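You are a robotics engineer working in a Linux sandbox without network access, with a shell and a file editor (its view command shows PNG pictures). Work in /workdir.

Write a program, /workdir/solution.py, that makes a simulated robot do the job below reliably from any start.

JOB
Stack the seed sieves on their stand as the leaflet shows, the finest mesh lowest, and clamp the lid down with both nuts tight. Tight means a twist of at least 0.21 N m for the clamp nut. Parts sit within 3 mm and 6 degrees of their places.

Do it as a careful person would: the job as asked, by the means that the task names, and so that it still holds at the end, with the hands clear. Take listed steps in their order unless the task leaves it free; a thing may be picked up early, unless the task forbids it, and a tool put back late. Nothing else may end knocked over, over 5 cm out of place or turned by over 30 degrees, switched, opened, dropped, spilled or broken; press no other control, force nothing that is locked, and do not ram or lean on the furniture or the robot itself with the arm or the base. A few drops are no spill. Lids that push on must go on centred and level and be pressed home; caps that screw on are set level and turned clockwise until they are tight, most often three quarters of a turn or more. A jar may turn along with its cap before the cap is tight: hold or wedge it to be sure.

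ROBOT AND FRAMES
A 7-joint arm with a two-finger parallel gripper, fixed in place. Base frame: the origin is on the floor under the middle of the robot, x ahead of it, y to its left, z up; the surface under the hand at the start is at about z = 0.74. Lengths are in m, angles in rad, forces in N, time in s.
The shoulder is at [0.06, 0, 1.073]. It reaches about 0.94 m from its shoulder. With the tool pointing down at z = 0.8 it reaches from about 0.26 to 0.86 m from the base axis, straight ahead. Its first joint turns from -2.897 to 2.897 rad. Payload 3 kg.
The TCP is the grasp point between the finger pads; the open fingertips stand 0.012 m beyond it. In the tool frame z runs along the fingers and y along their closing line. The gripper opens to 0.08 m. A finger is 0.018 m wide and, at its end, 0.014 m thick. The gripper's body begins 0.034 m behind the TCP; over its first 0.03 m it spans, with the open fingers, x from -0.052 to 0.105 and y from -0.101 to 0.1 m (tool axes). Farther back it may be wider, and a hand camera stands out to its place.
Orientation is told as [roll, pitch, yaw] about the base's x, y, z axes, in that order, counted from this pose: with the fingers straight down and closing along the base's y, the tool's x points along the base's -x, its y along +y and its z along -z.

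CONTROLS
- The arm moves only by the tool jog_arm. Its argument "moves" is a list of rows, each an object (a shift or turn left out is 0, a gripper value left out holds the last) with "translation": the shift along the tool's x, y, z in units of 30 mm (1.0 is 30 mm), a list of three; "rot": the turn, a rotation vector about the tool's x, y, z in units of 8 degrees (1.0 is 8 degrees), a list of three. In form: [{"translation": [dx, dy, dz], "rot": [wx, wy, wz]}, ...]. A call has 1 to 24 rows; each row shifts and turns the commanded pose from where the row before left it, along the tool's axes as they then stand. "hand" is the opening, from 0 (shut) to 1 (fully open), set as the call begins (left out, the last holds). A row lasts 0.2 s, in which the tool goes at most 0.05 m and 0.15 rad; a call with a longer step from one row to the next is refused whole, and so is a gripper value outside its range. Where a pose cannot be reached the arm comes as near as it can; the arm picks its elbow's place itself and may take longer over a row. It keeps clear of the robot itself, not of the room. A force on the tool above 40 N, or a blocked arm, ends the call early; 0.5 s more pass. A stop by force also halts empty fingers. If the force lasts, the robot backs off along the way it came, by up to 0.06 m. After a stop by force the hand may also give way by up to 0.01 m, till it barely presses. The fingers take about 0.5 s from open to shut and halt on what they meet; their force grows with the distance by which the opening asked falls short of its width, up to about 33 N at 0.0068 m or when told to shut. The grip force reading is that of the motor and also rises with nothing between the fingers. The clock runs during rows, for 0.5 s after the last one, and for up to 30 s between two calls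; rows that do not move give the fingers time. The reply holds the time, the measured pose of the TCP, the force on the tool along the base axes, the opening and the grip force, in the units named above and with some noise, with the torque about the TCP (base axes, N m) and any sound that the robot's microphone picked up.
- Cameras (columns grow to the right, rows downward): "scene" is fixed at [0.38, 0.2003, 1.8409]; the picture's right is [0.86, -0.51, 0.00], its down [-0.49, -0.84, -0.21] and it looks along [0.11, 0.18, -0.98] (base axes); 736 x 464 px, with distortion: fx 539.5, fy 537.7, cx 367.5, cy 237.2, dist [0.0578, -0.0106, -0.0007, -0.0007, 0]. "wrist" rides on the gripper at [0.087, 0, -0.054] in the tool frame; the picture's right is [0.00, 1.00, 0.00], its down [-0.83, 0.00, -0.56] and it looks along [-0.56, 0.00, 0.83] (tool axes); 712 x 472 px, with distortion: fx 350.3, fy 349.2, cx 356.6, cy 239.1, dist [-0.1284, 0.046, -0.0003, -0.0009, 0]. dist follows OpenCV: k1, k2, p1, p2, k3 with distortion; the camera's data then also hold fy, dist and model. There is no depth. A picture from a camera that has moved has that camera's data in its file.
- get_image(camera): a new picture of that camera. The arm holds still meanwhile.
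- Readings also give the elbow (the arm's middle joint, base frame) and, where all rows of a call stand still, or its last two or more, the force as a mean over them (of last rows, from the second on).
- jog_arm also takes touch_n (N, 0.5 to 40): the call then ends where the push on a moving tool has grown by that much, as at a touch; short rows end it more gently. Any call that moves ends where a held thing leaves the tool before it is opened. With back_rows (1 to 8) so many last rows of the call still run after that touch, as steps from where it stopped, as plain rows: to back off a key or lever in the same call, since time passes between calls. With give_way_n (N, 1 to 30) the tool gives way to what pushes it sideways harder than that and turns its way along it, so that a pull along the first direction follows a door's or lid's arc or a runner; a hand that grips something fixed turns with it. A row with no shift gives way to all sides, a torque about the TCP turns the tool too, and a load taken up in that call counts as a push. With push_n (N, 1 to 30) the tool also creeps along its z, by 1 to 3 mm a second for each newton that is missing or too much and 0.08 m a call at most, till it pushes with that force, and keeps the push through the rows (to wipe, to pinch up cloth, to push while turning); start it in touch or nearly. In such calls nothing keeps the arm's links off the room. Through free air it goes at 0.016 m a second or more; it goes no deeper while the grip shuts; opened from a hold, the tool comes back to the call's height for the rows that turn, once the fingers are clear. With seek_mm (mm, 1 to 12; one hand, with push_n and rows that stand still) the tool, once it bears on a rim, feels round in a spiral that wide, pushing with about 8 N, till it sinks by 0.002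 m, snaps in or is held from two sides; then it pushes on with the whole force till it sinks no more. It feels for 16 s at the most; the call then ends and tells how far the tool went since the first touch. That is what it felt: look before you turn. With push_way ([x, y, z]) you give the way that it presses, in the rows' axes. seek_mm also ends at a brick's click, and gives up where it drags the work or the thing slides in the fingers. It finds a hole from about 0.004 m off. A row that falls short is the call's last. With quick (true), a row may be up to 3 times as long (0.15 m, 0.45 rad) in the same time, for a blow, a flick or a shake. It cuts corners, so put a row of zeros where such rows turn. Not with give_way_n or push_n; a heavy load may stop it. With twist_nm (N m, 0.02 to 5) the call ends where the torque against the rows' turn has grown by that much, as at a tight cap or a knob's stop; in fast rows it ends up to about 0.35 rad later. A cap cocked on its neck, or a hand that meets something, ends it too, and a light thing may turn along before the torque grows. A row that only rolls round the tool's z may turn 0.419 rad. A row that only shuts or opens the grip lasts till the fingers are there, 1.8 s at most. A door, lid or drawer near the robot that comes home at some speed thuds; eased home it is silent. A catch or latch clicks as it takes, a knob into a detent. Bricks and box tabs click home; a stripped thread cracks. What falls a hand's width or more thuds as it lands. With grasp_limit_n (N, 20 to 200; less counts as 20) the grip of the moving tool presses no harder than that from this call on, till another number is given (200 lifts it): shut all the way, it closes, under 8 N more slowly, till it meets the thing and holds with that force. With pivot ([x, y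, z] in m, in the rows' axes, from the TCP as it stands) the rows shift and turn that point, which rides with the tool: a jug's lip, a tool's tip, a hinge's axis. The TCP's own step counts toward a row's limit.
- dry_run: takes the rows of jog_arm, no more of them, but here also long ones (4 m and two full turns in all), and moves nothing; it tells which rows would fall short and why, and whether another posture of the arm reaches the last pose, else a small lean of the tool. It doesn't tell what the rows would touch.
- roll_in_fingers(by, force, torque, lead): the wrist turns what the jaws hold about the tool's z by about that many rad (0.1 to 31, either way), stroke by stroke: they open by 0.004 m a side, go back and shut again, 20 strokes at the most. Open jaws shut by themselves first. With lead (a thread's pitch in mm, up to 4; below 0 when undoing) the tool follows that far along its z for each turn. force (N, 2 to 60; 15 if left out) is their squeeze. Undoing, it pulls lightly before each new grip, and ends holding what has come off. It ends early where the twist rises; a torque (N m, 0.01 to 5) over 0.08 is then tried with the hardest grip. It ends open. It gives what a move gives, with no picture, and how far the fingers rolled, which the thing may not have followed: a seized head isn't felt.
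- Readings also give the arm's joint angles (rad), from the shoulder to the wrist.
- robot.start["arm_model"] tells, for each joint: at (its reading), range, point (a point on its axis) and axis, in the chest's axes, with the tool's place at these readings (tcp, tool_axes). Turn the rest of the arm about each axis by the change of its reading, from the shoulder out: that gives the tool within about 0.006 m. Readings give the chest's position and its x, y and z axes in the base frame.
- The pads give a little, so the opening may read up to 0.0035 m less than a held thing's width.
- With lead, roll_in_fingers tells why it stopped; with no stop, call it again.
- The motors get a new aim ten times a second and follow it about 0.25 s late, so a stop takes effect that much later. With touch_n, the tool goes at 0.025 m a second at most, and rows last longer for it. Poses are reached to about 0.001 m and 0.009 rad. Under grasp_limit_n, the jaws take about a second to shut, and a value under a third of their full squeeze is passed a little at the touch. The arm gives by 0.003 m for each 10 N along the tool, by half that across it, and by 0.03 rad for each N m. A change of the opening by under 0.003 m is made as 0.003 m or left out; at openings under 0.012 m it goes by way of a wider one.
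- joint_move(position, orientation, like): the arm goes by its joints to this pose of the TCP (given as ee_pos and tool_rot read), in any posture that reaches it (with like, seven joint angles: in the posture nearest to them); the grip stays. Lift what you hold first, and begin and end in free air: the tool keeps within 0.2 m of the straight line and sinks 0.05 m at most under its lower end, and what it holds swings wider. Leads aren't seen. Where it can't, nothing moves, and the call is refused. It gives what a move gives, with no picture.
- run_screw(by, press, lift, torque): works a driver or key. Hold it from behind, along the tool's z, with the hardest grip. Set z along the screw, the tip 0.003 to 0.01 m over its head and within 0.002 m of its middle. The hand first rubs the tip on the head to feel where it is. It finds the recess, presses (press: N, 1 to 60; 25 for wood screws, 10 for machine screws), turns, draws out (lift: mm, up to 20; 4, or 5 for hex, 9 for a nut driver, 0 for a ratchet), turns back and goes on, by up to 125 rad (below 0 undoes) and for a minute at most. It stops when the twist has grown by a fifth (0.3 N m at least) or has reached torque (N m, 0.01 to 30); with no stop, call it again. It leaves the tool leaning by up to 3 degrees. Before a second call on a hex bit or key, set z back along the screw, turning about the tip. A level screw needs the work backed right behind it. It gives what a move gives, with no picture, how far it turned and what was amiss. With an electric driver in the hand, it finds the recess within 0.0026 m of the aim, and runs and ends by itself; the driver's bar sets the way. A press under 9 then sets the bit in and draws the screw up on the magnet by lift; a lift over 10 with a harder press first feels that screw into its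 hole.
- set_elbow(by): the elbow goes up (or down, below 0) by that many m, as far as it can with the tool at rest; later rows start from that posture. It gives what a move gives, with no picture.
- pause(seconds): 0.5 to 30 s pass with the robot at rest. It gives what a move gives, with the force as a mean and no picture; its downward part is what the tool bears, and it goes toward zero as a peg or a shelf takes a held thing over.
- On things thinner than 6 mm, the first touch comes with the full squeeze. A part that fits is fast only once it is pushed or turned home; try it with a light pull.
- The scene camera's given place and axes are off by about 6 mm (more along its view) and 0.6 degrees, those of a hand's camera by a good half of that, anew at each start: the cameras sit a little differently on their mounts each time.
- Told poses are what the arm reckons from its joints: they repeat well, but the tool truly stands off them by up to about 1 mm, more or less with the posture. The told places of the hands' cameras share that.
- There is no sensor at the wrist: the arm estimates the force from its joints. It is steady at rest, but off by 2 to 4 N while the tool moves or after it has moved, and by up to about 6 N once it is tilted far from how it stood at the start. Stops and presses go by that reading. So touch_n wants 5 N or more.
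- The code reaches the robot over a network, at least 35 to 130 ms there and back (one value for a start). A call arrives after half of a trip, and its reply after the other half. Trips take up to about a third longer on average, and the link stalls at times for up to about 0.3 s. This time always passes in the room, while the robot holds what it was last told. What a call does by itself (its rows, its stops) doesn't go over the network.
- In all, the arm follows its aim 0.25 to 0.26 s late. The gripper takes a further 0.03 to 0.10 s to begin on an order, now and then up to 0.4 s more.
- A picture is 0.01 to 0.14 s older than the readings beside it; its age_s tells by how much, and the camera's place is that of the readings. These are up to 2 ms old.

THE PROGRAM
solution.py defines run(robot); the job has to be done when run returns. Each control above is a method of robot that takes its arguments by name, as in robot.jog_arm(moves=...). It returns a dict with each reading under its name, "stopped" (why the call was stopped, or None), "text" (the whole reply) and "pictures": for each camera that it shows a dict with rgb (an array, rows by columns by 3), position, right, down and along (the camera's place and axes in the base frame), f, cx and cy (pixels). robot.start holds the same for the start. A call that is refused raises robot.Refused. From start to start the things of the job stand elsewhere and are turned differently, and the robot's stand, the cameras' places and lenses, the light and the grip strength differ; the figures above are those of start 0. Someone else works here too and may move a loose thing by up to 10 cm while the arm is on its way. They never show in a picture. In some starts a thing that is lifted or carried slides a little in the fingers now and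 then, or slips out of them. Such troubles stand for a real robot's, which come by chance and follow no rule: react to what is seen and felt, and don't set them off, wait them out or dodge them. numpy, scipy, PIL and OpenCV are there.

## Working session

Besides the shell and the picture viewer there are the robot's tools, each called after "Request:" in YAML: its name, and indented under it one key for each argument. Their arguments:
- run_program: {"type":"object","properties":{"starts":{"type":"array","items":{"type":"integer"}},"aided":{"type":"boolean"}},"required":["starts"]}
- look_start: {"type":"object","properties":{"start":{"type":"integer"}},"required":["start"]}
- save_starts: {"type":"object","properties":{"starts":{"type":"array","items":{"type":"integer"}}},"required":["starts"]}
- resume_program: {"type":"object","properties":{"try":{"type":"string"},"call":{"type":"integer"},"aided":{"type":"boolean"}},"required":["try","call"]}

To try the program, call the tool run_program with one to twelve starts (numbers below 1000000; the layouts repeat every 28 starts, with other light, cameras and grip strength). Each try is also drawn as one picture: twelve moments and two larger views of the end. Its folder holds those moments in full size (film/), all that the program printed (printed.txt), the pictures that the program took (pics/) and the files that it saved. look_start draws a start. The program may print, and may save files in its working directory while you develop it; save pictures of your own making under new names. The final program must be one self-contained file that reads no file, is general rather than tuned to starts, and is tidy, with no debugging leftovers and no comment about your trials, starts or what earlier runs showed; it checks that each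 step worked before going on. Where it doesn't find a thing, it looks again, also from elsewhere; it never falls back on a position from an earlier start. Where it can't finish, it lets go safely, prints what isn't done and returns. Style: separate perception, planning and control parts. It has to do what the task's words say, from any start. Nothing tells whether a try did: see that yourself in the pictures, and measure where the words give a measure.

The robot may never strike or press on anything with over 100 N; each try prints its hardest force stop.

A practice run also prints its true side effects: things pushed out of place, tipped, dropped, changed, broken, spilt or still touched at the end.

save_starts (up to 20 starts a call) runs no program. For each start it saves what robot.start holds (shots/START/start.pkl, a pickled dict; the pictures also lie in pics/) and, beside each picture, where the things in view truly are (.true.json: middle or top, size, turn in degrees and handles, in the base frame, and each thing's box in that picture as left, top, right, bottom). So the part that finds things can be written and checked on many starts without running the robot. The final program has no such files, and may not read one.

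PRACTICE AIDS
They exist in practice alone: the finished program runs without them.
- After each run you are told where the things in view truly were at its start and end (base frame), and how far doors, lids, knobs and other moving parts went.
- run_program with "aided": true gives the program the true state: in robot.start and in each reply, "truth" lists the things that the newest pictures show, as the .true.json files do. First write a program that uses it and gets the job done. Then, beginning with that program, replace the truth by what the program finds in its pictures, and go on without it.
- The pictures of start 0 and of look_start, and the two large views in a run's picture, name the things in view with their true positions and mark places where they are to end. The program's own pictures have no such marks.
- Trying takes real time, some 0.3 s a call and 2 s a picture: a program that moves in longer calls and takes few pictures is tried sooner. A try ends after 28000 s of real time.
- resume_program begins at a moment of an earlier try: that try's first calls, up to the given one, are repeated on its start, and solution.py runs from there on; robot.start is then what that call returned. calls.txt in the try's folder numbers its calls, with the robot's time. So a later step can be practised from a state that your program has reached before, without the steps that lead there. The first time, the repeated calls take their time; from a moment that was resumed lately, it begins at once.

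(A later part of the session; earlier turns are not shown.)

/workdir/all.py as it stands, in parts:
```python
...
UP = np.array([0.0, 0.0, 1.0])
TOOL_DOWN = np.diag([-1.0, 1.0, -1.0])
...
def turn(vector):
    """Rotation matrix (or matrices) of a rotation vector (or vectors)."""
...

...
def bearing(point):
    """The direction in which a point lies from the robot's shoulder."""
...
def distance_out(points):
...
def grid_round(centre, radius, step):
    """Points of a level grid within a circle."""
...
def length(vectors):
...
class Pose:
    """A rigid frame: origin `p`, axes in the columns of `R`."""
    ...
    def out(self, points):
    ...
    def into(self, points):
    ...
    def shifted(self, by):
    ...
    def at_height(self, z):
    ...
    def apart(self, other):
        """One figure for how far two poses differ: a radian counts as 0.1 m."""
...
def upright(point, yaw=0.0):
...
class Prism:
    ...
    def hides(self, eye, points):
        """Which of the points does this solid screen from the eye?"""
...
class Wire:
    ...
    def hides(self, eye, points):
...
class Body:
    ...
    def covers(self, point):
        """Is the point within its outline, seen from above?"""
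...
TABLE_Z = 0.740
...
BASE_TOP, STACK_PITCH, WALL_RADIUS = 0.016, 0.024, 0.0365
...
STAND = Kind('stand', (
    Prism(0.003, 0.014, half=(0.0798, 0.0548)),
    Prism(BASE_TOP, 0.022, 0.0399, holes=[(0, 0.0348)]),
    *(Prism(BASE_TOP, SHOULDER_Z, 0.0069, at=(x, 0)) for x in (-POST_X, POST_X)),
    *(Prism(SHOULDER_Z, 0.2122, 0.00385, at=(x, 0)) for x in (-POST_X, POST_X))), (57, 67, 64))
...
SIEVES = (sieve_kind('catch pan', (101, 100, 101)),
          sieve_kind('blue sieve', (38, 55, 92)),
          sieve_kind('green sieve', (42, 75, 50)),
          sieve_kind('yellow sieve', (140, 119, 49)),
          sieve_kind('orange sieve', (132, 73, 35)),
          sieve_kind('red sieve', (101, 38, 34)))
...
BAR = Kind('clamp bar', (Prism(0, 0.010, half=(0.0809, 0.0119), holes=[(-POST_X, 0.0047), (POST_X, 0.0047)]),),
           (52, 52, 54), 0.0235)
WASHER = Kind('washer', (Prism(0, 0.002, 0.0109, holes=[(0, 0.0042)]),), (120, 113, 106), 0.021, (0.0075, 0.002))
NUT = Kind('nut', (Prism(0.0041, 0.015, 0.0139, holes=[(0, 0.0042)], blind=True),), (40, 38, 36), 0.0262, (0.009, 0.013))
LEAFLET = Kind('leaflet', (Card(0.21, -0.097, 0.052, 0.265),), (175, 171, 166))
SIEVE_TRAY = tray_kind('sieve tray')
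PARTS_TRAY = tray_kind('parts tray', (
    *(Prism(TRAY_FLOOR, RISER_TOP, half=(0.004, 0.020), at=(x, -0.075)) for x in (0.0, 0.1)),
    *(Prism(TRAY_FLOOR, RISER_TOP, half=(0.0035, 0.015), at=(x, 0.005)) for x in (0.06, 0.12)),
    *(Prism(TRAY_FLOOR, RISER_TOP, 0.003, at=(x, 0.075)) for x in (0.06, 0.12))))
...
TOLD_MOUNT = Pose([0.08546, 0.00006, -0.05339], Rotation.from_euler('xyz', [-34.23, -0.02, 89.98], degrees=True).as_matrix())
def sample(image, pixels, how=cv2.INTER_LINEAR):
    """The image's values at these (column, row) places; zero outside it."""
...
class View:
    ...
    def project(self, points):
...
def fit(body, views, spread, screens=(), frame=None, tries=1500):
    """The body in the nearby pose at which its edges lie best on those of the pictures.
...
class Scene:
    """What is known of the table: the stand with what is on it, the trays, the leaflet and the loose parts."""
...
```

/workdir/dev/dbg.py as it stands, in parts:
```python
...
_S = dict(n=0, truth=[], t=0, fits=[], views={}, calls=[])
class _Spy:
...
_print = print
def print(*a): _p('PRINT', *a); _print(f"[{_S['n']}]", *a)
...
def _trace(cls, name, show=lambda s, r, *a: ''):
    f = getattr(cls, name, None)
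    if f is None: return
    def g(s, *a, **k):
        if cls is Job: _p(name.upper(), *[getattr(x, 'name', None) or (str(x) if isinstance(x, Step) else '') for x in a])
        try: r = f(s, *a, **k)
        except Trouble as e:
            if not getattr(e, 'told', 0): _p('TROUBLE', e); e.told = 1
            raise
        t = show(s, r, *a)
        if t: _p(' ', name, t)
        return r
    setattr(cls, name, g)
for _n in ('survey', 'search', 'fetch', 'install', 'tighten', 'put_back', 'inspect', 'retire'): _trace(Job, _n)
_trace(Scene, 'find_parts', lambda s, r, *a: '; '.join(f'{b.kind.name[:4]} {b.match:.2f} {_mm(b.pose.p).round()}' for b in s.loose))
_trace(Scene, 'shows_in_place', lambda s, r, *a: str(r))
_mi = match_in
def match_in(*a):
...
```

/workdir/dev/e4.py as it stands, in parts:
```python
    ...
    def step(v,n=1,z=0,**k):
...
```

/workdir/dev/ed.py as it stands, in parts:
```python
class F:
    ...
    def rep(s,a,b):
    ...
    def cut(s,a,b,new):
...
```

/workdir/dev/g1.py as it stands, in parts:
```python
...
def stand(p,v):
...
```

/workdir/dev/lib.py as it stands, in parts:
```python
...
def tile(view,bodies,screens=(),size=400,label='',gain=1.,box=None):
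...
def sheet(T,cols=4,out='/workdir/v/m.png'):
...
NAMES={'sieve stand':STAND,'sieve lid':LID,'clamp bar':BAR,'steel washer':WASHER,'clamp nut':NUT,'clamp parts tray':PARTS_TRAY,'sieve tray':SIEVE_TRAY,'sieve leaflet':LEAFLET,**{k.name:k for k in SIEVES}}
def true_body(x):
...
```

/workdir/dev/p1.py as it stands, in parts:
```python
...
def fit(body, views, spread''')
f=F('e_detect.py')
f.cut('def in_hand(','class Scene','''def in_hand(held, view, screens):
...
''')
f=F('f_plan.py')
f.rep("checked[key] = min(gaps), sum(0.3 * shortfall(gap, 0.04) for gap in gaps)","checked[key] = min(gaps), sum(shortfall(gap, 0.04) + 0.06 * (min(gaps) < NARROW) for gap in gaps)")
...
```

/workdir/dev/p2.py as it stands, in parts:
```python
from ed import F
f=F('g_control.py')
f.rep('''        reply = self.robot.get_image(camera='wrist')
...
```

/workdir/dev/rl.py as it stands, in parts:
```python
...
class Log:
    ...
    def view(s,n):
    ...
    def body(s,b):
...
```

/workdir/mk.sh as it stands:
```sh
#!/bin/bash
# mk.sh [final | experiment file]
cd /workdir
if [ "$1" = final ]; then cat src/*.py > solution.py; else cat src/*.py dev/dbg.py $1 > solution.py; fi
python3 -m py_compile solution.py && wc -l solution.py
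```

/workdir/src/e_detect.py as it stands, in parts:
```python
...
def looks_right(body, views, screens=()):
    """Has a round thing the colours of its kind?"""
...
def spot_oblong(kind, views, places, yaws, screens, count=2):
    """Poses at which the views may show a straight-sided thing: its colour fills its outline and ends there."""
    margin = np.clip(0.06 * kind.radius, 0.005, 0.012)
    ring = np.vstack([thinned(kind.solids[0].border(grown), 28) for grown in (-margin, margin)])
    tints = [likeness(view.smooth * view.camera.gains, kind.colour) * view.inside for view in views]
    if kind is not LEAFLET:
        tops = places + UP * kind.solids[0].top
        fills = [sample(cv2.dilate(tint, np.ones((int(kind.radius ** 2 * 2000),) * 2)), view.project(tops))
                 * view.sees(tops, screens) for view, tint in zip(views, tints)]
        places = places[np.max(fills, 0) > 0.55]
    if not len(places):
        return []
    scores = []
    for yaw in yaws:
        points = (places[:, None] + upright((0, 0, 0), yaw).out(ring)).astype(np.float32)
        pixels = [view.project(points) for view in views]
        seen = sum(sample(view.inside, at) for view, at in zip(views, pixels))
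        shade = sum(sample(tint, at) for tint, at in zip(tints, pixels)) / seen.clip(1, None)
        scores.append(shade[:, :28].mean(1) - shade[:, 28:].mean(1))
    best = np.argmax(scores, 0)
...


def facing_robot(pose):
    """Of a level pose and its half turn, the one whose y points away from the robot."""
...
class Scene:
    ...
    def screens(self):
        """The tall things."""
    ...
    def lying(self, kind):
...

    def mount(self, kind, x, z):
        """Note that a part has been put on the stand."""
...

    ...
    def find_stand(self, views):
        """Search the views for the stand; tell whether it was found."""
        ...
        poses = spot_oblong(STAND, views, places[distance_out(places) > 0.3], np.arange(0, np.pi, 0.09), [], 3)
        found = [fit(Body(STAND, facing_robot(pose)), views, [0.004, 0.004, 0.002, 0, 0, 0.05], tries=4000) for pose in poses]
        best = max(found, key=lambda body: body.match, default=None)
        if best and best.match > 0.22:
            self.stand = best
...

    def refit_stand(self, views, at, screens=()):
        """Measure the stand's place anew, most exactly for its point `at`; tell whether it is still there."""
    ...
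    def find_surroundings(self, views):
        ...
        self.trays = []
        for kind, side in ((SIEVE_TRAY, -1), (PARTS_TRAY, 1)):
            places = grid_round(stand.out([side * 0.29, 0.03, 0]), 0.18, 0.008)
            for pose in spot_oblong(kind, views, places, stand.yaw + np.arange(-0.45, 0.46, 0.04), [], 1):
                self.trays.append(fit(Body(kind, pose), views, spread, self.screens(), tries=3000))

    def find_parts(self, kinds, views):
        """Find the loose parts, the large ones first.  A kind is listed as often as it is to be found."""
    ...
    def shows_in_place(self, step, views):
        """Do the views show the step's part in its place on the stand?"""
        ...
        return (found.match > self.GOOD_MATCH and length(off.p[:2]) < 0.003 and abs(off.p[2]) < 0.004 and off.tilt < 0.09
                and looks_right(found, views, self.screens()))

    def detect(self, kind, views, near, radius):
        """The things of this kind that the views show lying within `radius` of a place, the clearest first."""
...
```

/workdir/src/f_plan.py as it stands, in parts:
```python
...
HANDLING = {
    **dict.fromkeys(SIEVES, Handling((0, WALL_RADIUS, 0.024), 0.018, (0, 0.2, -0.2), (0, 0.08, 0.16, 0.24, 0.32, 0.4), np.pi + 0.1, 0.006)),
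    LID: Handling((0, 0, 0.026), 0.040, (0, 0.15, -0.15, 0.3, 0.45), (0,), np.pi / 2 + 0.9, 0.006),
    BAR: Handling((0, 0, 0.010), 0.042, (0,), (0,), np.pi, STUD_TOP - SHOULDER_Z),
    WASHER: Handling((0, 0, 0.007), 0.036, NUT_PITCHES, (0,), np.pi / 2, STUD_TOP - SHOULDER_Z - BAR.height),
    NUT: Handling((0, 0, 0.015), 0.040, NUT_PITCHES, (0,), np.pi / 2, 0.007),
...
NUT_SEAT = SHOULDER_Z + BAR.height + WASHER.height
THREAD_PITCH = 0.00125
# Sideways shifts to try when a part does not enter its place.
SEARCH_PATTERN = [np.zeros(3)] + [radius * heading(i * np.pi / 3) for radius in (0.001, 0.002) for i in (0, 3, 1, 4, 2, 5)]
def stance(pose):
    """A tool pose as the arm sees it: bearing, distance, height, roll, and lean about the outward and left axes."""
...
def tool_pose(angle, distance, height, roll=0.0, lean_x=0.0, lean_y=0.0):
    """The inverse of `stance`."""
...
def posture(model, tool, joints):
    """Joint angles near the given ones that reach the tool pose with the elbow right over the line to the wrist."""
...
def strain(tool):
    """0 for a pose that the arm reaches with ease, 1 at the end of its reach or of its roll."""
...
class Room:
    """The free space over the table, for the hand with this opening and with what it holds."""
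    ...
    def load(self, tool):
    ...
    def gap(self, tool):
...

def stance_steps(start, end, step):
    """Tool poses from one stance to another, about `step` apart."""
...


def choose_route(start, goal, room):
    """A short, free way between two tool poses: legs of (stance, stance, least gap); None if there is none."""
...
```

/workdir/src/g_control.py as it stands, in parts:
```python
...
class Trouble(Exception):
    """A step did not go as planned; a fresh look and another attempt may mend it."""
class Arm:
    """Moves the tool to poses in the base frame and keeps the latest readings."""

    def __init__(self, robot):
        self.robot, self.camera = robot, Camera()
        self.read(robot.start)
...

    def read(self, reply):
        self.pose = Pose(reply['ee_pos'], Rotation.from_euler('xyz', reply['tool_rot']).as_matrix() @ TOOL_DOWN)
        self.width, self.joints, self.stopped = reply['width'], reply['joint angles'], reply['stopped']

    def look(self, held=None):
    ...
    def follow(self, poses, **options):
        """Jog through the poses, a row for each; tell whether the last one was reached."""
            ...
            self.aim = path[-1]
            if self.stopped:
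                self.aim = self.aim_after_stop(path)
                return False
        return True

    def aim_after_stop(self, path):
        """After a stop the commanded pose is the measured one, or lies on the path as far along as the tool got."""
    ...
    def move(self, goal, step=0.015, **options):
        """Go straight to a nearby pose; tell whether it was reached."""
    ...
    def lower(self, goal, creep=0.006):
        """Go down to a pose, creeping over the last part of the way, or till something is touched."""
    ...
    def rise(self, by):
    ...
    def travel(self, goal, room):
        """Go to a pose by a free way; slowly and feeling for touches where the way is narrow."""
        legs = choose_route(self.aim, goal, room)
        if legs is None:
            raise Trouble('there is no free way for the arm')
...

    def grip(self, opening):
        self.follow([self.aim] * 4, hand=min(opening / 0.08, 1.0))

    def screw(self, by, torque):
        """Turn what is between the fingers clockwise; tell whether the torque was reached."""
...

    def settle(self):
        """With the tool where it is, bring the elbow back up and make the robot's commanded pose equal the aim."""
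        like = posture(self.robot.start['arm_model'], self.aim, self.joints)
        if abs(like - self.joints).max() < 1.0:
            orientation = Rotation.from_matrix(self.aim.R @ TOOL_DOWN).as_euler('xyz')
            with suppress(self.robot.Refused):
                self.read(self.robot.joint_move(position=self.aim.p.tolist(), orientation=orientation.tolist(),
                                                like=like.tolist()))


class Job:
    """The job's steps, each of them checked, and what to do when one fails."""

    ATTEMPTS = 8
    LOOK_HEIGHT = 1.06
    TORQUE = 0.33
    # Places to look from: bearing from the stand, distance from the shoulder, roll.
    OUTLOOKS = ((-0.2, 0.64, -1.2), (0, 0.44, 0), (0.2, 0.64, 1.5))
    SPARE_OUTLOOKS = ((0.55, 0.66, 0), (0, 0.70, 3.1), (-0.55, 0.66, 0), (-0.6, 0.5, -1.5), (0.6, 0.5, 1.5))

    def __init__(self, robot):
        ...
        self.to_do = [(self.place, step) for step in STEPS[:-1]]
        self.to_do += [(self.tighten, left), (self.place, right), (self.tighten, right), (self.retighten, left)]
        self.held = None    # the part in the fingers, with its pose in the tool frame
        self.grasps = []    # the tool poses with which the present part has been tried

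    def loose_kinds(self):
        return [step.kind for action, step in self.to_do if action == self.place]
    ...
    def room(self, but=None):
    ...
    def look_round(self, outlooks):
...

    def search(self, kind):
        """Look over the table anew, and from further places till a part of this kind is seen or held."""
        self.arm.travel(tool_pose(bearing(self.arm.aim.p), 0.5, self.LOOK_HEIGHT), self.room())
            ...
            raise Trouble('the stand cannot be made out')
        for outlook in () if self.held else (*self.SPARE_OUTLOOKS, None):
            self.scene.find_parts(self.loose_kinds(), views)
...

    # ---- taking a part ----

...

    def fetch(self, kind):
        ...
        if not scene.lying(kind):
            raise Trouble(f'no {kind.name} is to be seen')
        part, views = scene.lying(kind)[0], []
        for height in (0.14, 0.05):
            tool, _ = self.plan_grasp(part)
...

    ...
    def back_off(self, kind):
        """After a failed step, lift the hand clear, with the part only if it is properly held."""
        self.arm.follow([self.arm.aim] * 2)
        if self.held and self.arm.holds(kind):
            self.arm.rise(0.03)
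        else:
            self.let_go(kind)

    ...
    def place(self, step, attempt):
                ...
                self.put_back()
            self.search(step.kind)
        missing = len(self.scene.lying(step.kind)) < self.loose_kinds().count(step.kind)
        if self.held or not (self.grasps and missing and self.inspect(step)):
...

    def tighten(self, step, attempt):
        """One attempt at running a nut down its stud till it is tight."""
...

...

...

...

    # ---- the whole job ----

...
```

View /workdir/v/m.png

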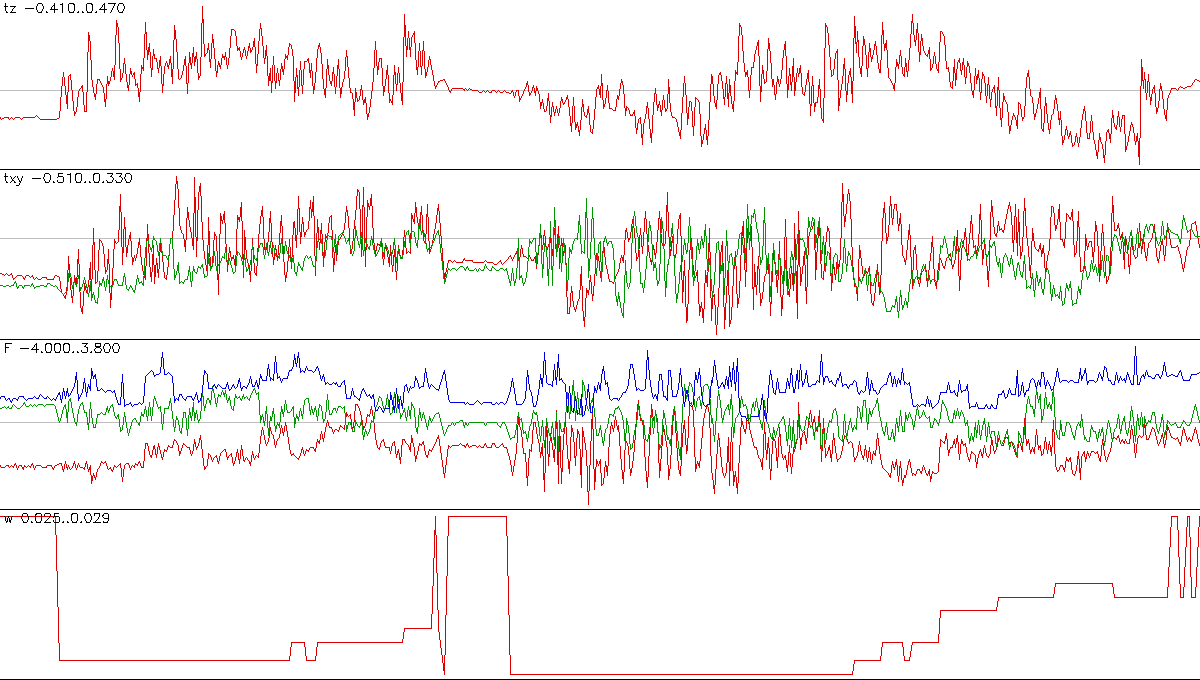

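```bash
cd /workdir/dev && cat > p3.py <<'E'
from ed import F
f=F('g_control.py')
f.rep('''        self.width, self.joints, self.stopped = reply['width'], reply['joint angles'], reply['stopped']
''','''        self.width, self.squeeze = reply['width'], reply['grasp_force']
        self.joints, self.stopped = reply['joint angles'], reply['stopped']
''')
f.rep('''            if self.stopped:
                self.aim = self.aim_after_stop(path)
''','''            if self.stopped or self.pose.apart(self.aim) > 0.008:
                self.stopped = self.stopped or 'the pose is out of reach'
                self.aim = self.aim_after_stop(path)
''')
f.rep('''        legs = choose_route(self.aim, goal, room)
''','''        if abs(self.joints[2]) > 0.6:
            self.read(self.robot.set_elbow(by=0.6))
        legs = choose_route(self.aim, goal, room)
''')
f.rep("hand=min(opening / 0.08, 1.0))","hand=min(opening / 0.08, 1.0), grasp_limit_n=self.SQUEEZE)")
f.rep('''keeps the latest readings."""
''','''keeps the latest readings."""

    SQUEEZE = 30
''')
f.cut('    def screw(','    def settle(','''    def screw(self, by):
        """Run the nut between the fingers down; gives how far it has sunk and whether it has begun to bind."""
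        reply = self.robot.roll_in_fingers(by=by, force=20, torque=TIGHT, lead=1000 * THREAD_PITCH)
        self.read(reply)
        self.aim = self.pose
        return reply['fingers rolled'] * THREAD_PITCH / (2 * np.pi), bool(self.stopped)

    def wrench(self):
        """Turn the nut on till it stands still and the fingers ride up from its flats; gives the twist that it bore.

        The wrist's own torque reading is too rough for this.  Prising the fingers apart takes their squeeze
        times the width of a flat, and friction only adds to that.
        """
        opening, twist = self.width, 0.0
        self.grip(0)
        narrowest = self.width
        for _ in range(16):
            self.follow([self.aim @ Pose(R=turn([0, 0, angle])) for angle in (0.05, 0.1)])
            narrowest = min(narrowest, self.width)
            if self.width > narrowest + 0.001:
                twist = self.squeeze * NUT_FLAT
                break
        self.grip(opening)
        return twist

''')
f.rep("    TORQUE = 0.33\n","")
f.cut('    def tighten(','    # ---- the whole job','''    # ---- tightening ----

    def straddle(self, step, z):
        """Bring the open fingers down round a nut that stands at this height on its stud."""
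        arm, scene, how = self.arm, self.scene, HANDLING[NUT]
        hold = upright([step.x, 0, z], how.facing) @ Pose(how.point, TOOL_DOWN)
        arm.travel((scene.stand.pose @ hold).shifted(UP * 0.04), self.room())
        arm.grip(how.opening)
        if not scene.refit_stand([arm.look()], (step.x, 0, z)):
            raise Trouble('the stand is no longer where it was')
        tool = scene.stand.pose @ hold
        arm.lower(tool)
        if arm.pose.p[2] > tool.p[2] + 0.003:
            raise Trouble(f'the fingers met something above {step}')

    def tighten(self, step, attempt):
        """One attempt at running a nut down its stud till it is tight."""
        arm = self.arm
        if attempt:
            self.back_off(NUT)
            self.search()
        for _ in range(8):
            self.straddle(step, max(self.nut_heights[step], NUT_SEAT + 0.001))
            if step in self.snug:
                twist = arm.wrench()
                self.snug.remove(step)
            else:
                twist, (sunk, binds) = 0.0, arm.screw(18)
                self.nut_heights[step] -= sunk
                if binds or self.nut_heights[step] < NUT_SEAT - 0.002:
                    self.snug.add(step)
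            arm.rise(0.04)
            if twist >= TIGHT:
                break
        else:
            raise Trouble(f'{step} does not come tight')
        self.snug.add(step)
        if not self.scene.shows_in_place(replace(step, z=NUT_SEAT + 0.001), [arm.look()]):
            raise Trouble(f'{step} binds above its washer')
        print(f'{str(step).capitalize()} bears a twist of more than {twist:.2f} N m.')

''')
f.rep("(self.retighten, left)]\n","(self.tighten, left)]\n        self.nut_heights, self.snug = {left: left.z, right: right.z}, set()\n")
f.rep("def search(self, kind):","def search(self, kind=None):")
f.rep("till a part of this kind is seen or held.","till a part of this kind is seen.")
f.rep("for outlook in () if self.held else (*self.SPARE_OUTLOOKS, None):","for outlook in (*self.SPARE_OUTLOOKS, None) if kind else ():")
f.rep("            self.search(step.kind)\n","            self.search(None if self.held else step.kind)\n")
F('f_plan.py').rep("THREAD_PITCH = 0.00125\n","THREAD_PITCH, NUT_FLAT = 0.00125, 0.0107\nTIGHT = 0.21\n")
F('e_detect.py').rep('''                and looks_right(found, views, self.screens()))

    def detect''','''                and (step.kind not in SIEVES or looks_right(found, views, self.screens())))

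    def detect''')
s=open('dbg.py').read()
s=s.replace("    setattr(cls, name, g)","    g.__name__ = name; setattr(cls, name, g)")
s=s.replace("_mi = match_in","_trace(Arm, 'wrench', lambda s, r, *a: f\"{r:.2f} \" + ' '.join(f\"{c[3]['width']*1e3:.1f}/{c[3]['torque'][2]}\" for c in _S['calls'][-18:] if c[3].get('width', 1) < .03))\n_mi = match_in")
open('dbg.py','w').write(s)
E
python3 p3.py; python3 - <<'E'
from rl import *
for n in ('015_21','015_0','015_8','015_13'):
    L=Log(n); print(n,max(c[3].get('grasp_force',0) for c in L.calls))
E
cd ..; grep -E '^\[(12|28[0-9]|29[0-9]) ' runs/015_start0/log.txt | cut -c1-420
cat > dev/e9.py <<'E'
def experiment(robot):
    arm = Arm(robot); _print(arm.joints, robot.start['elbow'], 'arm_model' in robot.start)
    for i in range(2):
        r = robot.set_elbow(by=0.6); _print(r['text'])
E
./mk.sh dev/e9.py
```

```text
015_21 32.7
015_0 33.7
015_8 24.7
015_13 42.7
[280 464s]   f111 shows_in_place washer m0.52 d[-0.7 -0.7  2.5] r[ 2. -4. -0.] ERR [-1.5  0.2  2.3] tilt 0|0
[280 464s]   shows_in_place True
[280 464s] FETCH washer
[280 464s] TROUBLE no washer is to be seen
[280 464s] PRINT Attempt 1 to place the right washer: no washer is to be seen.
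[283 468s] SEARCH washer
[294 485s]   f112 find_stand stand m0.28 d[5.8 0.8 0.3] r[ 0.  0. -2.] ERR [-0.2  0.8  0.3] tilt 0|0
[294 485s]   find_parts nut 0.70 [741. 267. 745.]; nut 0.65 [858. 136. 745.]; wash 0.30 [733. 144. 753.]
[294 485s] FETCH washer
[294 485s]   grasp (array([ 0.21 ,  0.688,  0.76 , -0.   ,  0.   ,  0.   ]), 'z', 7.0)
[299 500s]   f115 track_part washer m0.77 d[-0.4  0.9  1.3] r[0. 0. 0.] ERR [0.2 0.5 1.1] tilt 0|0
[299 500s]     match_in 0.77
[299 500s]   grasp (array([0.212, 0.688, 0.761, 0.175, 0.   , 0.   ]), 'z', 7.0)
1596 solution.py
```

Request:
resume_program:
  try: "015_start13"
  call: 376
  aided: true

```text
start 13: the program ran to its end; ended at 789 s after 1 calls; force stops 1, the hardest at 48 N; side effects: none; picture: runs/017_start13/film.png
truly, at the start (base frame, m): sieve stand middle [0.471, 0.335, 0.846], turned -54.0 degrees; catch pan middle [0.481, 0.548, 0.76], turned -56.0 degrees; blue sieve middle [0.269, 0.652, 0.76], turned 78.0 degrees; green sieve middle [0.423, 0.636, 0.76], turned -56.0 degrees; yellow sieve middle [0.389, 0.487, 0.76], turned -56.0 degrees; orange sieve middle [0.365, 0.723, 0.76], turned -56.0 degrees; red sieve middle [0.173, 0.482, 0.755], turned 59.0 degrees; sieve lid middle [0.631, 0.236, 0.758], turned 31.0 degrees; clamp bar middle [0.646, 0.064, 0.758], turned -56.0 degrees; steel washer middle [0.718, 0.1, 0.754], turned -56.0 degrees; steel washer middle [0.751, 0.05, 0.754], turned -56.0 degrees; clamp nut middle [0.779, 0.193, 0.752], turned 60.0 degrees; clamp nut middle [0.882, 0.072, 0.749], turned -7.0 degrees; clamp parts tray middle [0.681, 0.147, 0.746], turned -56.0 degrees
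truly, at the end (base frame, m): sieve stand middle [0.47, 0.335, 0.846], turned -54.0 degrees; catch pan middle [0.471, 0.336, 0.771], turned 8.0 degrees; blue sieve middle [0.471, 0.335, 0.795], turned 32.0 degrees; green sieve middle [0.471, 0.335, 0.819], turned -92.0 degrees; yellow sieve middle [0.471, 0.335, 0.843], turned -28.0 degrees; orange sieve middle [0.471, 0.336, 0.867], turned -97.0 degrees; red sieve middle [0.471, 0.336, 0.891], turned 8.0 degrees; sieve lid middle [0.471, 0.336, 0.913], turned 125.0 degrees; clamp bar middle [0.471, 0.335, 0.932], turned -54.0 degrees; steel washer middle [0.51, 0.283, 0.938], turned -49.0 degrees; steel washer middle [0.431, 0.388, 0.938], turned -44.0 degrees; clamp nut middle [0.431, 0.388, 0.947], turned 66.0 degrees; clamp nut middle [0.882, 0.072, 0.749], turned -7.0 degrees; sieve tray middle [0.377, 0.605, 0.744], turned -56.0 degrees; sieve leaflet middle [0.711, 0.555, 0.873], turned -58.0 degrees; clamp parts tray middle [0.681, 0.147, 0.746], turned -56.0 degrees
[2.065, 1.649, -1.899, 2.087, 1.475, 1.89, 2.073] [-0.0221, 0.3161, 1.0749] True
[1] Traceback (most recent call last):
  File "solution.py", line 1587, in run
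    try: globals().get('experiment', _run)(_Spy(robot))
         ~~~~~~~~~~~~~~~~~~~~~~~~~~~~~~~~~^^^^^^^^^^^^^
  File "solution.py", line 1596, in experiment
    r = robot.set_elbow(by=0.6); _print(r['text'])
  File "solution.py", line 1519, in call
    d = f(**k)
           ~~~~~~~~~~~~^^
Refused: 0.6 is not a number from -0.4 to 0.4
```

```bash
cd /workdir/dev && sed -i 's/by=0.6/by=0.4/' e9.py ../src/g_control.py && (cd .. && ./mk.sh dev/e9.py) && cat >> rl.py <<'E'
    def truth(s,n):
        T=s.d['views'][n]['truth']; T=T['things'] if isinstance(T,dict) else T
        return [true_body(x) for x in T if x['name'] in NAMES]
    def scene(s,n):
        sc=Scene(); tr={}
        for f in s.fits:
            if f['n']>n: break
            b=s.body(f['end'])
            if b.kind is STAND and b.match>.25: sc.stand=b
            if b.kind is LEAFLET: sc.leaflet=b
            if b.kind in(SIEVE_TRAY,PARTS_TRAY): tr[b.kind]=b
            for x in f['screens']:
                if x[0]=='stack': sc.stack=s.body(x).kind
        sc.trays=list(tr.values()); return sc
    def between(s,a,b): return [s.view(n) for n in s.d['views'] if a<=n<=b]
E
python3 - <<'E'
from rl import *
L=Log('015_0'); T=[]
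for v in L.between(2,14)+L.between(283,294):
    sc=L.scene(max(v.n,15))
    for b in L.truth(v.n):
        if b.kind is WASHER and b.pose.p[2]<.8:
            r=fit(b,[v],[.001,.001,0,0,0,0],sc.screens()); c=v.project(b.pose.p)
            T.append(tile(v,[r],size=200,box=[c-14,c+14],label=f'{v.n} {r.match:.2f} {looks_right(r,[v])}'))
sheet(T,6)
E
```

```text
1596 solution.py
```

Request:
resume_program:
  try: "015_start13"
  call: 376
  aided: true

```text
start 13: the program ran to its end; ended at 791 s after 2 calls; force stops 0; side effects: none; picture: runs/018_start13/film.png
truly, at the start (base frame, m): sieve stand middle [0.471, 0.335, 0.846], turned -54.0 degrees; catch pan middle [0.481, 0.548, 0.76], turned -56.0 degrees; blue sieve middle [0.269, 0.652, 0.76], turned 78.0 degrees; green sieve middle [0.423, 0.636, 0.76], turned -56.0 degrees; yellow sieve middle [0.389, 0.487, 0.76], turned -56.0 degrees; orange sieve middle [0.365, 0.723, 0.76], turned -56.0 degrees; red sieve middle [0.173, 0.482, 0.755], turned 59.0 degrees; sieve lid middle [0.631, 0.236, 0.758], turned 31.0 degrees; clamp bar middle [0.646, 0.064, 0.758], turned -56.0 degrees; steel washer middle [0.718, 0.1, 0.754], turned -56.0 degrees; steel washer middle [0.751, 0.05, 0.754], turned -56.0 degrees; clamp nut middle [0.779, 0.193, 0.752], turned 60.0 degrees; clamp nut middle [0.882, 0.072, 0.749], turned -7.0 degrees; clamp parts tray middle [0.681, 0.147, 0.746], turned -56.0 degrees
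truly, at the end (base frame, m): sieve stand middle [0.47, 0.335, 0.846], turned -54.0 degrees; catch pan middle [0.471, 0.336, 0.771], turned 8.0 degrees; blue sieve middle [0.471, 0.335, 0.795], turned 32.0 degrees; green sieve middle [0.471, 0.335, 0.819], turned -92.0 degrees; yellow sieve middle [0.471, 0.335, 0.843], turned -28.0 degrees; orange sieve middle [0.471, 0.336, 0.867], turned -97.0 degrees; red sieve middle [0.471, 0.336, 0.891], turned 8.0 degrees; sieve lid middle [0.471, 0.336, 0.913], turned 125.0 degrees; clamp bar middle [0.471, 0.335, 0.932], turned -54.0 degrees; steel washer middle [0.51, 0.283, 0.938], turned -49.0 degrees; steel washer middle [0.431, 0.388, 0.938], turned -44.0 degrees; clamp nut middle [0.431, 0.388, 0.947], turned 66.0 degrees; clamp nut middle [0.882, 0.072, 0.749], turned -7.0 degrees; sieve tray middle [0.377, 0.605, 0.744], turned -56.0 degrees; sieve leaflet middle [0.711, 0.555, 0.873], turned -58.0 degrees; clamp parts tray middle [0.681, 0.147, 0.746], turned -56.0 degrees
[2.065, 1.649, -1.899, 2.087, 1.475, 1.89, 2.073] [-0.0221, 0.3161, 1.0749] True
time: 790.1
ee_pos: [0.4305, 0.387, 0.9975]
tool_rot: [0.005, 0.002, -2.098]
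ft_force: [0.6, -0.2, 0.0]
torque: [-0.03, 0.23, -0.04]
width: 0.0412
grasp_force: 0.0
joint angles: [2.065, 1.651, -1.899, 2.087, 1.475, 1.89, 2.073]
elbow: [-0.022, 0.316, 1.074]
out of reach, approached as far as the arm can: row 1
chest position: [0.0001, -0.0, 1.0732]
chest axes: [[1.0, 0.0, 0.0], [0.0, 1.0, 0.0], [0.0, 0.0, 1.0]]
stops so far: 1, the hardest at 48 N
time: 791.0
ee_pos: [0.4305, 0.387, 0.9975]
tool_rot: [0.005, 0.002, -2.098]
ft_force: [0.6, -0.2, 0.0]
torque: [-0.02, 0.23, -0.04]
width: 0.0412
grasp_force: 0.0
joint angles: [2.065, 1.651, -1.899, 2.087, 1.475, 1.89, 2.073]
elbow: [-0.022, 0.316, 1.074]
out of reach, approached as far as the arm can: row 1
chest position: [0.0001, -0.0, 1.0732]
chest axes: [[1.0, 0.0, 0.0], [0.0, 1.0, 0.0], [0.0, 0.0, 1.0]]
stops so far: 1, the hardest at 48 N
```

View /workdir/v/m.png

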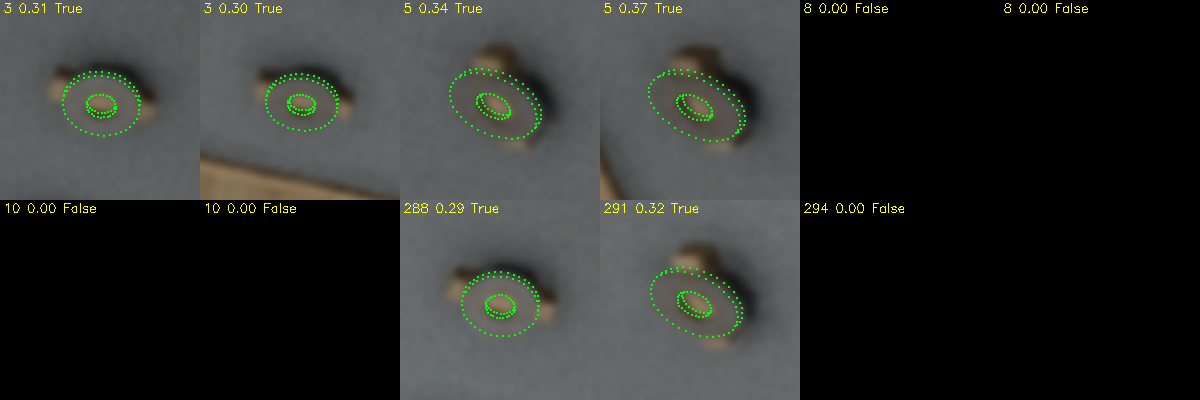

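```bash
cd /workdir/dev && cat > p4.py <<'E'
from ed import F
f=F('g_control.py')
f.rep('''            self.read(self.robot.set_elbow(by=0.4))
''','''            self.unwind()
''')
f.cut('    def settle(','class Job','''    def settle(self):
        """With the tool where it is, bring the elbow back up and make the robot's commanded pose equal the aim."""
        like = posture(self.robot.start['arm_model'], self.aim, self.joints)
        if abs(like - self.joints).max() < 1.0:
            with suppress(self.robot.Refused):
                self.swing_to(self.aim, like)

    def unwind(self):
        """High over everything, bring an elbow that has swung far out back up."""
        self.move(self.aim.at_height(1.15))
        goal = tool_pose(bearing(self.aim.p), 0.45, 1.2)
        self.swing_to(goal, posture(self.robot.start['arm_model'], goal, self.robot.start['arm_model']['at']))

    def swing_to(self, goal, like):
        orientation = Rotation.from_matrix(goal.R @ TOOL_DOWN).as_euler('xyz')
        self.read(self.robot.joint_move(position=goal.p.tolist(), orientation=orientation.tolist(), like=like.tolist()))
        self.aim = self.pose if self.stopped else goal


''')
f.rep('''    SPARE_OUTLOOKS = ((0.55, 0.66, 0), (0, 0.70, 3.1), (-0.55, 0.66, 0), (-0.6, 0.5, -1.5), (0.6, 0.5, 1.5))
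''','')
f.rep('''        self.grasps = []    # the tool poses with which the present part has been tried
''','''        self.grasps = []    # the tool poses with which the present part has been tried
        self.last_seen = None
''')
f.cut('    def search(','    # ---- taking a part','''    def rescan(self):
        """Look over the table anew."""
        self.arm.travel(tool_pose(bearing(self.arm.aim.p), 0.5, self.LOOK_HEIGHT), self.room())
        if not self.held:
            self.arm.grip(0.08)
        views = self.look_round(self.OUTLOOKS)
        if not self.scene.find_stand(views):
            raise Trouble('the stand cannot be made out')
        self.scene.find_parts(self.loose_kinds()[bool(self.held):], views)

    def comb(self, kind):
        """Look for a part from close by, first where it was last seen and then farther and farther from there."""
        scene = self.scene
        near = scene.usual_place(kind) if self.last_seen is None else self.last_seen
        for tool in close_outlooks(near, scene):
            with suppress(Trouble):
                self.arm.travel(tool, self.room())
                scene.loose += scene.detect(kind, [self.arm.look()], tool.p, 0.3)[:1]
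            if scene.lying(kind) or self.arm.stopped:
                break
        if not scene.lying(kind):
            raise Trouble(f'no {kind.name} is to be seen')

''')
f.rep('''            raise Trouble(f'no {kind.name} is to be seen')
        part, views = scene.lying(kind)[0], []
''','''            self.comb(kind)
        part, views = scene.lying(kind)[0], []
        self.last_seen = part.pose.p
''')
f.rep("            self.search(None if self.held else step.kind)\n","            self.rescan()\n")
f.rep("            self.search()\n","            self.rescan()\n")
f.rep('''        self.arm.follow([self.arm.aim] * 2)
''','''        self.arm.follow([self.arm.aim] * 2)
        if self.held:
            self.last_seen = (self.arm.pose @ self.held.pose).p
''')
f.rep("        self.grasps = []\n\n","        self.grasps, self.last_seen = [], None\n\n")
f=F('f_plan.py')
f.rep('''def stance_steps(''','''def close_outlooks(near, scene):
    """Tool poses from which the camera sees the table from close by, beginning at a place and working outward."""
    room = Room(scene, 0.08)
    unseen = grid_round(np.r_[near[:2], TABLE_Z + BASE_TOP + 0.002], 0.36, 0.03)
    unseen = unseen[(abs(distance_out(unseen) - 0.62) < 0.3) & ~np.array([scene.stand.covers(point) for point in unseen])]
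    unseen = unseen[np.argsort(length(unseen[:, :2] - near[:2]))]
    stances = product(bearing(near) + np.arange(-0.6, 0.61, 0.15), (0.4, 0.5, 0.6, 0.7, 0.78), (0.89, 0.98), (-1.5, 0, 1.5, 3.0))
    tools = [tool for tool in (tool_pose(*each) for each in stances) if strain(tool) < 0.8 and room.gap(tool) > 0.03]
    sights = []
    for tool in tools:
        eye = tool @ TOLD_MOUNT
        local = eye.into(unseen)
        right, down = (local[:, :2] / local[:, 2:].clip(1e-3, None)).T
        hidden = np.any([body.hides(eye.p, unseen) for body in scene.screens()], 0)
        sights.append((abs(right) < 0.7) & (abs(down - 0.2) < 0.4) & (length(local) < 0.33) & ~hidden)
    sights = np.array(sights).reshape(len(tools), -1)
    while sights.any():
        sights = sights[:, sights.any(0)]
        best = np.argmax(sights @ (1 / (5 + np.arange(sights.shape[1]))))
        yield tools[best]
        sights = sights[:, ~sights[best]]


def stance_steps(''')
f=F('e_detect.py')
f.rep('''        fills = [sample(cv2.dilate(tint, np.ones((int(kind.radius ** 2 * 2000),) * 2)), view.project(tops))
''','''        slack = np.ones((13, 13) if kind is BAR else (80, 80))
        fills = [sample(cv2.dilate(tint, slack), view.project(tops))
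''')
f.rep('''        found = [fit(Body(STAND, facing_robot(pose)), views, [0.004, 0.004, 0.002, 0, 0, 0.05], tries=4000) for pose in poses]
''','''        poses = [facing_robot(pose) for pose in poses] + ([self.stand.pose] if self.stand else [])
        found = [fit(Body(STAND, pose), views, [0.004, 0.004, 0.002, 0, 0, 0.05],
                     [Body(self.stack, pose)] if self.stack else [], tries=4000) for pose in poses]
''')
f.rep('''    def mount(self''','''    def usual_place(self, kind):
        """The middle of the tray for this kind of part."""
        return self.stand.pose.out([-0.29 if kind in (*SIEVES, SIEVE_TRAY) else 0.29, 0.03, 0])

    def mount(self''')
f.rep('''        for kind, side in ((SIEVE_TRAY, -1), (PARTS_TRAY, 1)):
            places = grid_round(stand.out([side * 0.29, 0.03, 0]), 0.18, 0.008)
''','''        for kind in (SIEVE_TRAY, PARTS_TRAY):
            places = grid_round(np.r_[self.usual_place(kind)[:2], TABLE_Z], 0.18, 0.008)
''')
s=open('dbg.py').read()
s=s.replace("'search',","'rescan', 'comb',")
open('dbg.py','w').write(s)
E
python3 p4.py; python3 - <<'E'
from rl import *
L=Log('015_0'); sc=L.scene(290); V=L.between(283,294)
for old in (1,0):
    if not old: sc.stand=None
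    t=time.time(); print(sc.find_stand(V),sc.stand.match,sc.stand.pose.p,time.time()-t)
t=time.time(); O=list(close_outlooks(sc.usual_place(WASHER),sc)); print(len(O),time.time()-t,[stance(o)[:4].round(2).tolist() for o in O])
E
cd ..; cat > dev/e9.py <<'E'
def experiment(robot):
    arm = Arm(robot); _print(robot.start['arm_model']['at'])
    robot.start['arm_model'] = _pk.loads(%r)
    arm.unwind(); _print(arm.joints, arm.pose.p, arm.stopped, _L)
E
python3 - <<'E'
import pickle
m=pickle.load(open('/workdir/shots/13/start.pkl','rb'))['arm_model']; s=open('/workdir/dev/e9.py').read(); open('/workdir/dev/e9.py','w').write(s%pickle.dumps(m))
E
./mk.sh dev/e9.py
```

```text
True 0.5332914121550532 [0.52212432 0.40291948 0.74023516] 3.722832202911377
True 0.4240287622579549 [0.52189554 0.4028034  0.74030749] 2.8665578365325928
14 1.1138887405395508 [[0.1, 0.7, 0.89, 1.5], [0.25, 0.7, 0.89, 3.0], [0.25, 0.4, 0.89, -0.0], [0.1, 0.7, 0.89, -1.5], [0.4, 0.7, 0.89, -0.0], [0.4, 0.5, 0.89, 1.5], [0.25, 0.78, 0.89, -0.0], [-0.35, 0.5, 0.89, 1.5], [0.55, 0.78, 0.89, 1.5], [-0.05, 0.4, 0.89, 3.0], [-0.05, 0.78, 0.89, -1.5], [0.4, 0.78, 0.89, 1.5], [-0.05, 0.78, 0.89, -0.0], [0.55, 0.4, 0.89, -0.0]]
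1647 solution.py
```

Request:
resume_program:
  try: "015_start13"
  call: 376

```text
start 13: the program ran to its end; ended at 797 s after 2 calls; force stops 0; side effects: none; picture: runs/019_start13/film.png
truly, at the start (base frame, m): sieve stand middle [0.471, 0.335, 0.846], turned -54.0 degrees; catch pan middle [0.481, 0.548, 0.76], turned -56.0 degrees; blue sieve middle [0.269, 0.652, 0.76], turned 78.0 degrees; green sieve middle [0.423, 0.636, 0.76], turned -56.0 degrees; yellow sieve middle [0.389, 0.487, 0.76], turned -56.0 degrees; orange sieve middle [0.365, 0.723, 0.76], turned -56.0 degrees; red sieve middle [0.173, 0.482, 0.755], turned 59.0 degrees; sieve lid middle [0.631, 0.236, 0.758], turned 31.0 degrees; clamp bar middle [0.646, 0.064, 0.758], turned -56.0 degrees; steel washer middle [0.718, 0.1, 0.754], turned -56.0 degrees; steel washer middle [0.751, 0.05, 0.754], turned -56.0 degrees; clamp nut middle [0.779, 0.193, 0.752], turned 60.0 degrees; clamp nut middle [0.882, 0.072, 0.749], turned -7.0 degrees; clamp parts tray middle [0.681, 0.147, 0.746], turned -56.0 degrees
truly, at the end (base frame, m): sieve stand middle [0.47, 0.335, 0.846], turned -54.0 degrees; catch pan middle [0.471, 0.336, 0.771], turned 8.0 degrees; blue sieve middle [0.471, 0.335, 0.795], turned 32.0 degrees; green sieve middle [0.471, 0.335, 0.819], turned -92.0 degrees; yellow sieve middle [0.471, 0.335, 0.843], turned -28.0 degrees; orange sieve middle [0.471, 0.336, 0.867], turned -97.0 degrees; red sieve middle [0.471, 0.336, 0.891], turned 8.0 degrees; sieve lid middle [0.471, 0.336, 0.913], turned 125.0 degrees; clamp bar middle [0.471, 0.335, 0.932], turned -54.0 degrees; steel washer middle [0.51, 0.283, 0.938], turned -49.0 degrees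; clamp nut middle [0.431, 0.388, 0.947], turned 66.0 degrees; clamp nut middle [0.882, 0.072, 0.749], turned -7.0 degrees
[0.45483, -0.59673, 0.02478, 2.72655, 0.01484, 1.00985, 0.47124]
[0.787, -0.347, 0.017, 2.107, 0.005, 1.384, -0.002] [0.3715 0.3253 1.1998] None []
```

```bash
cd /workdir && ./mk.sh
```

```text
1643 solution.py
```

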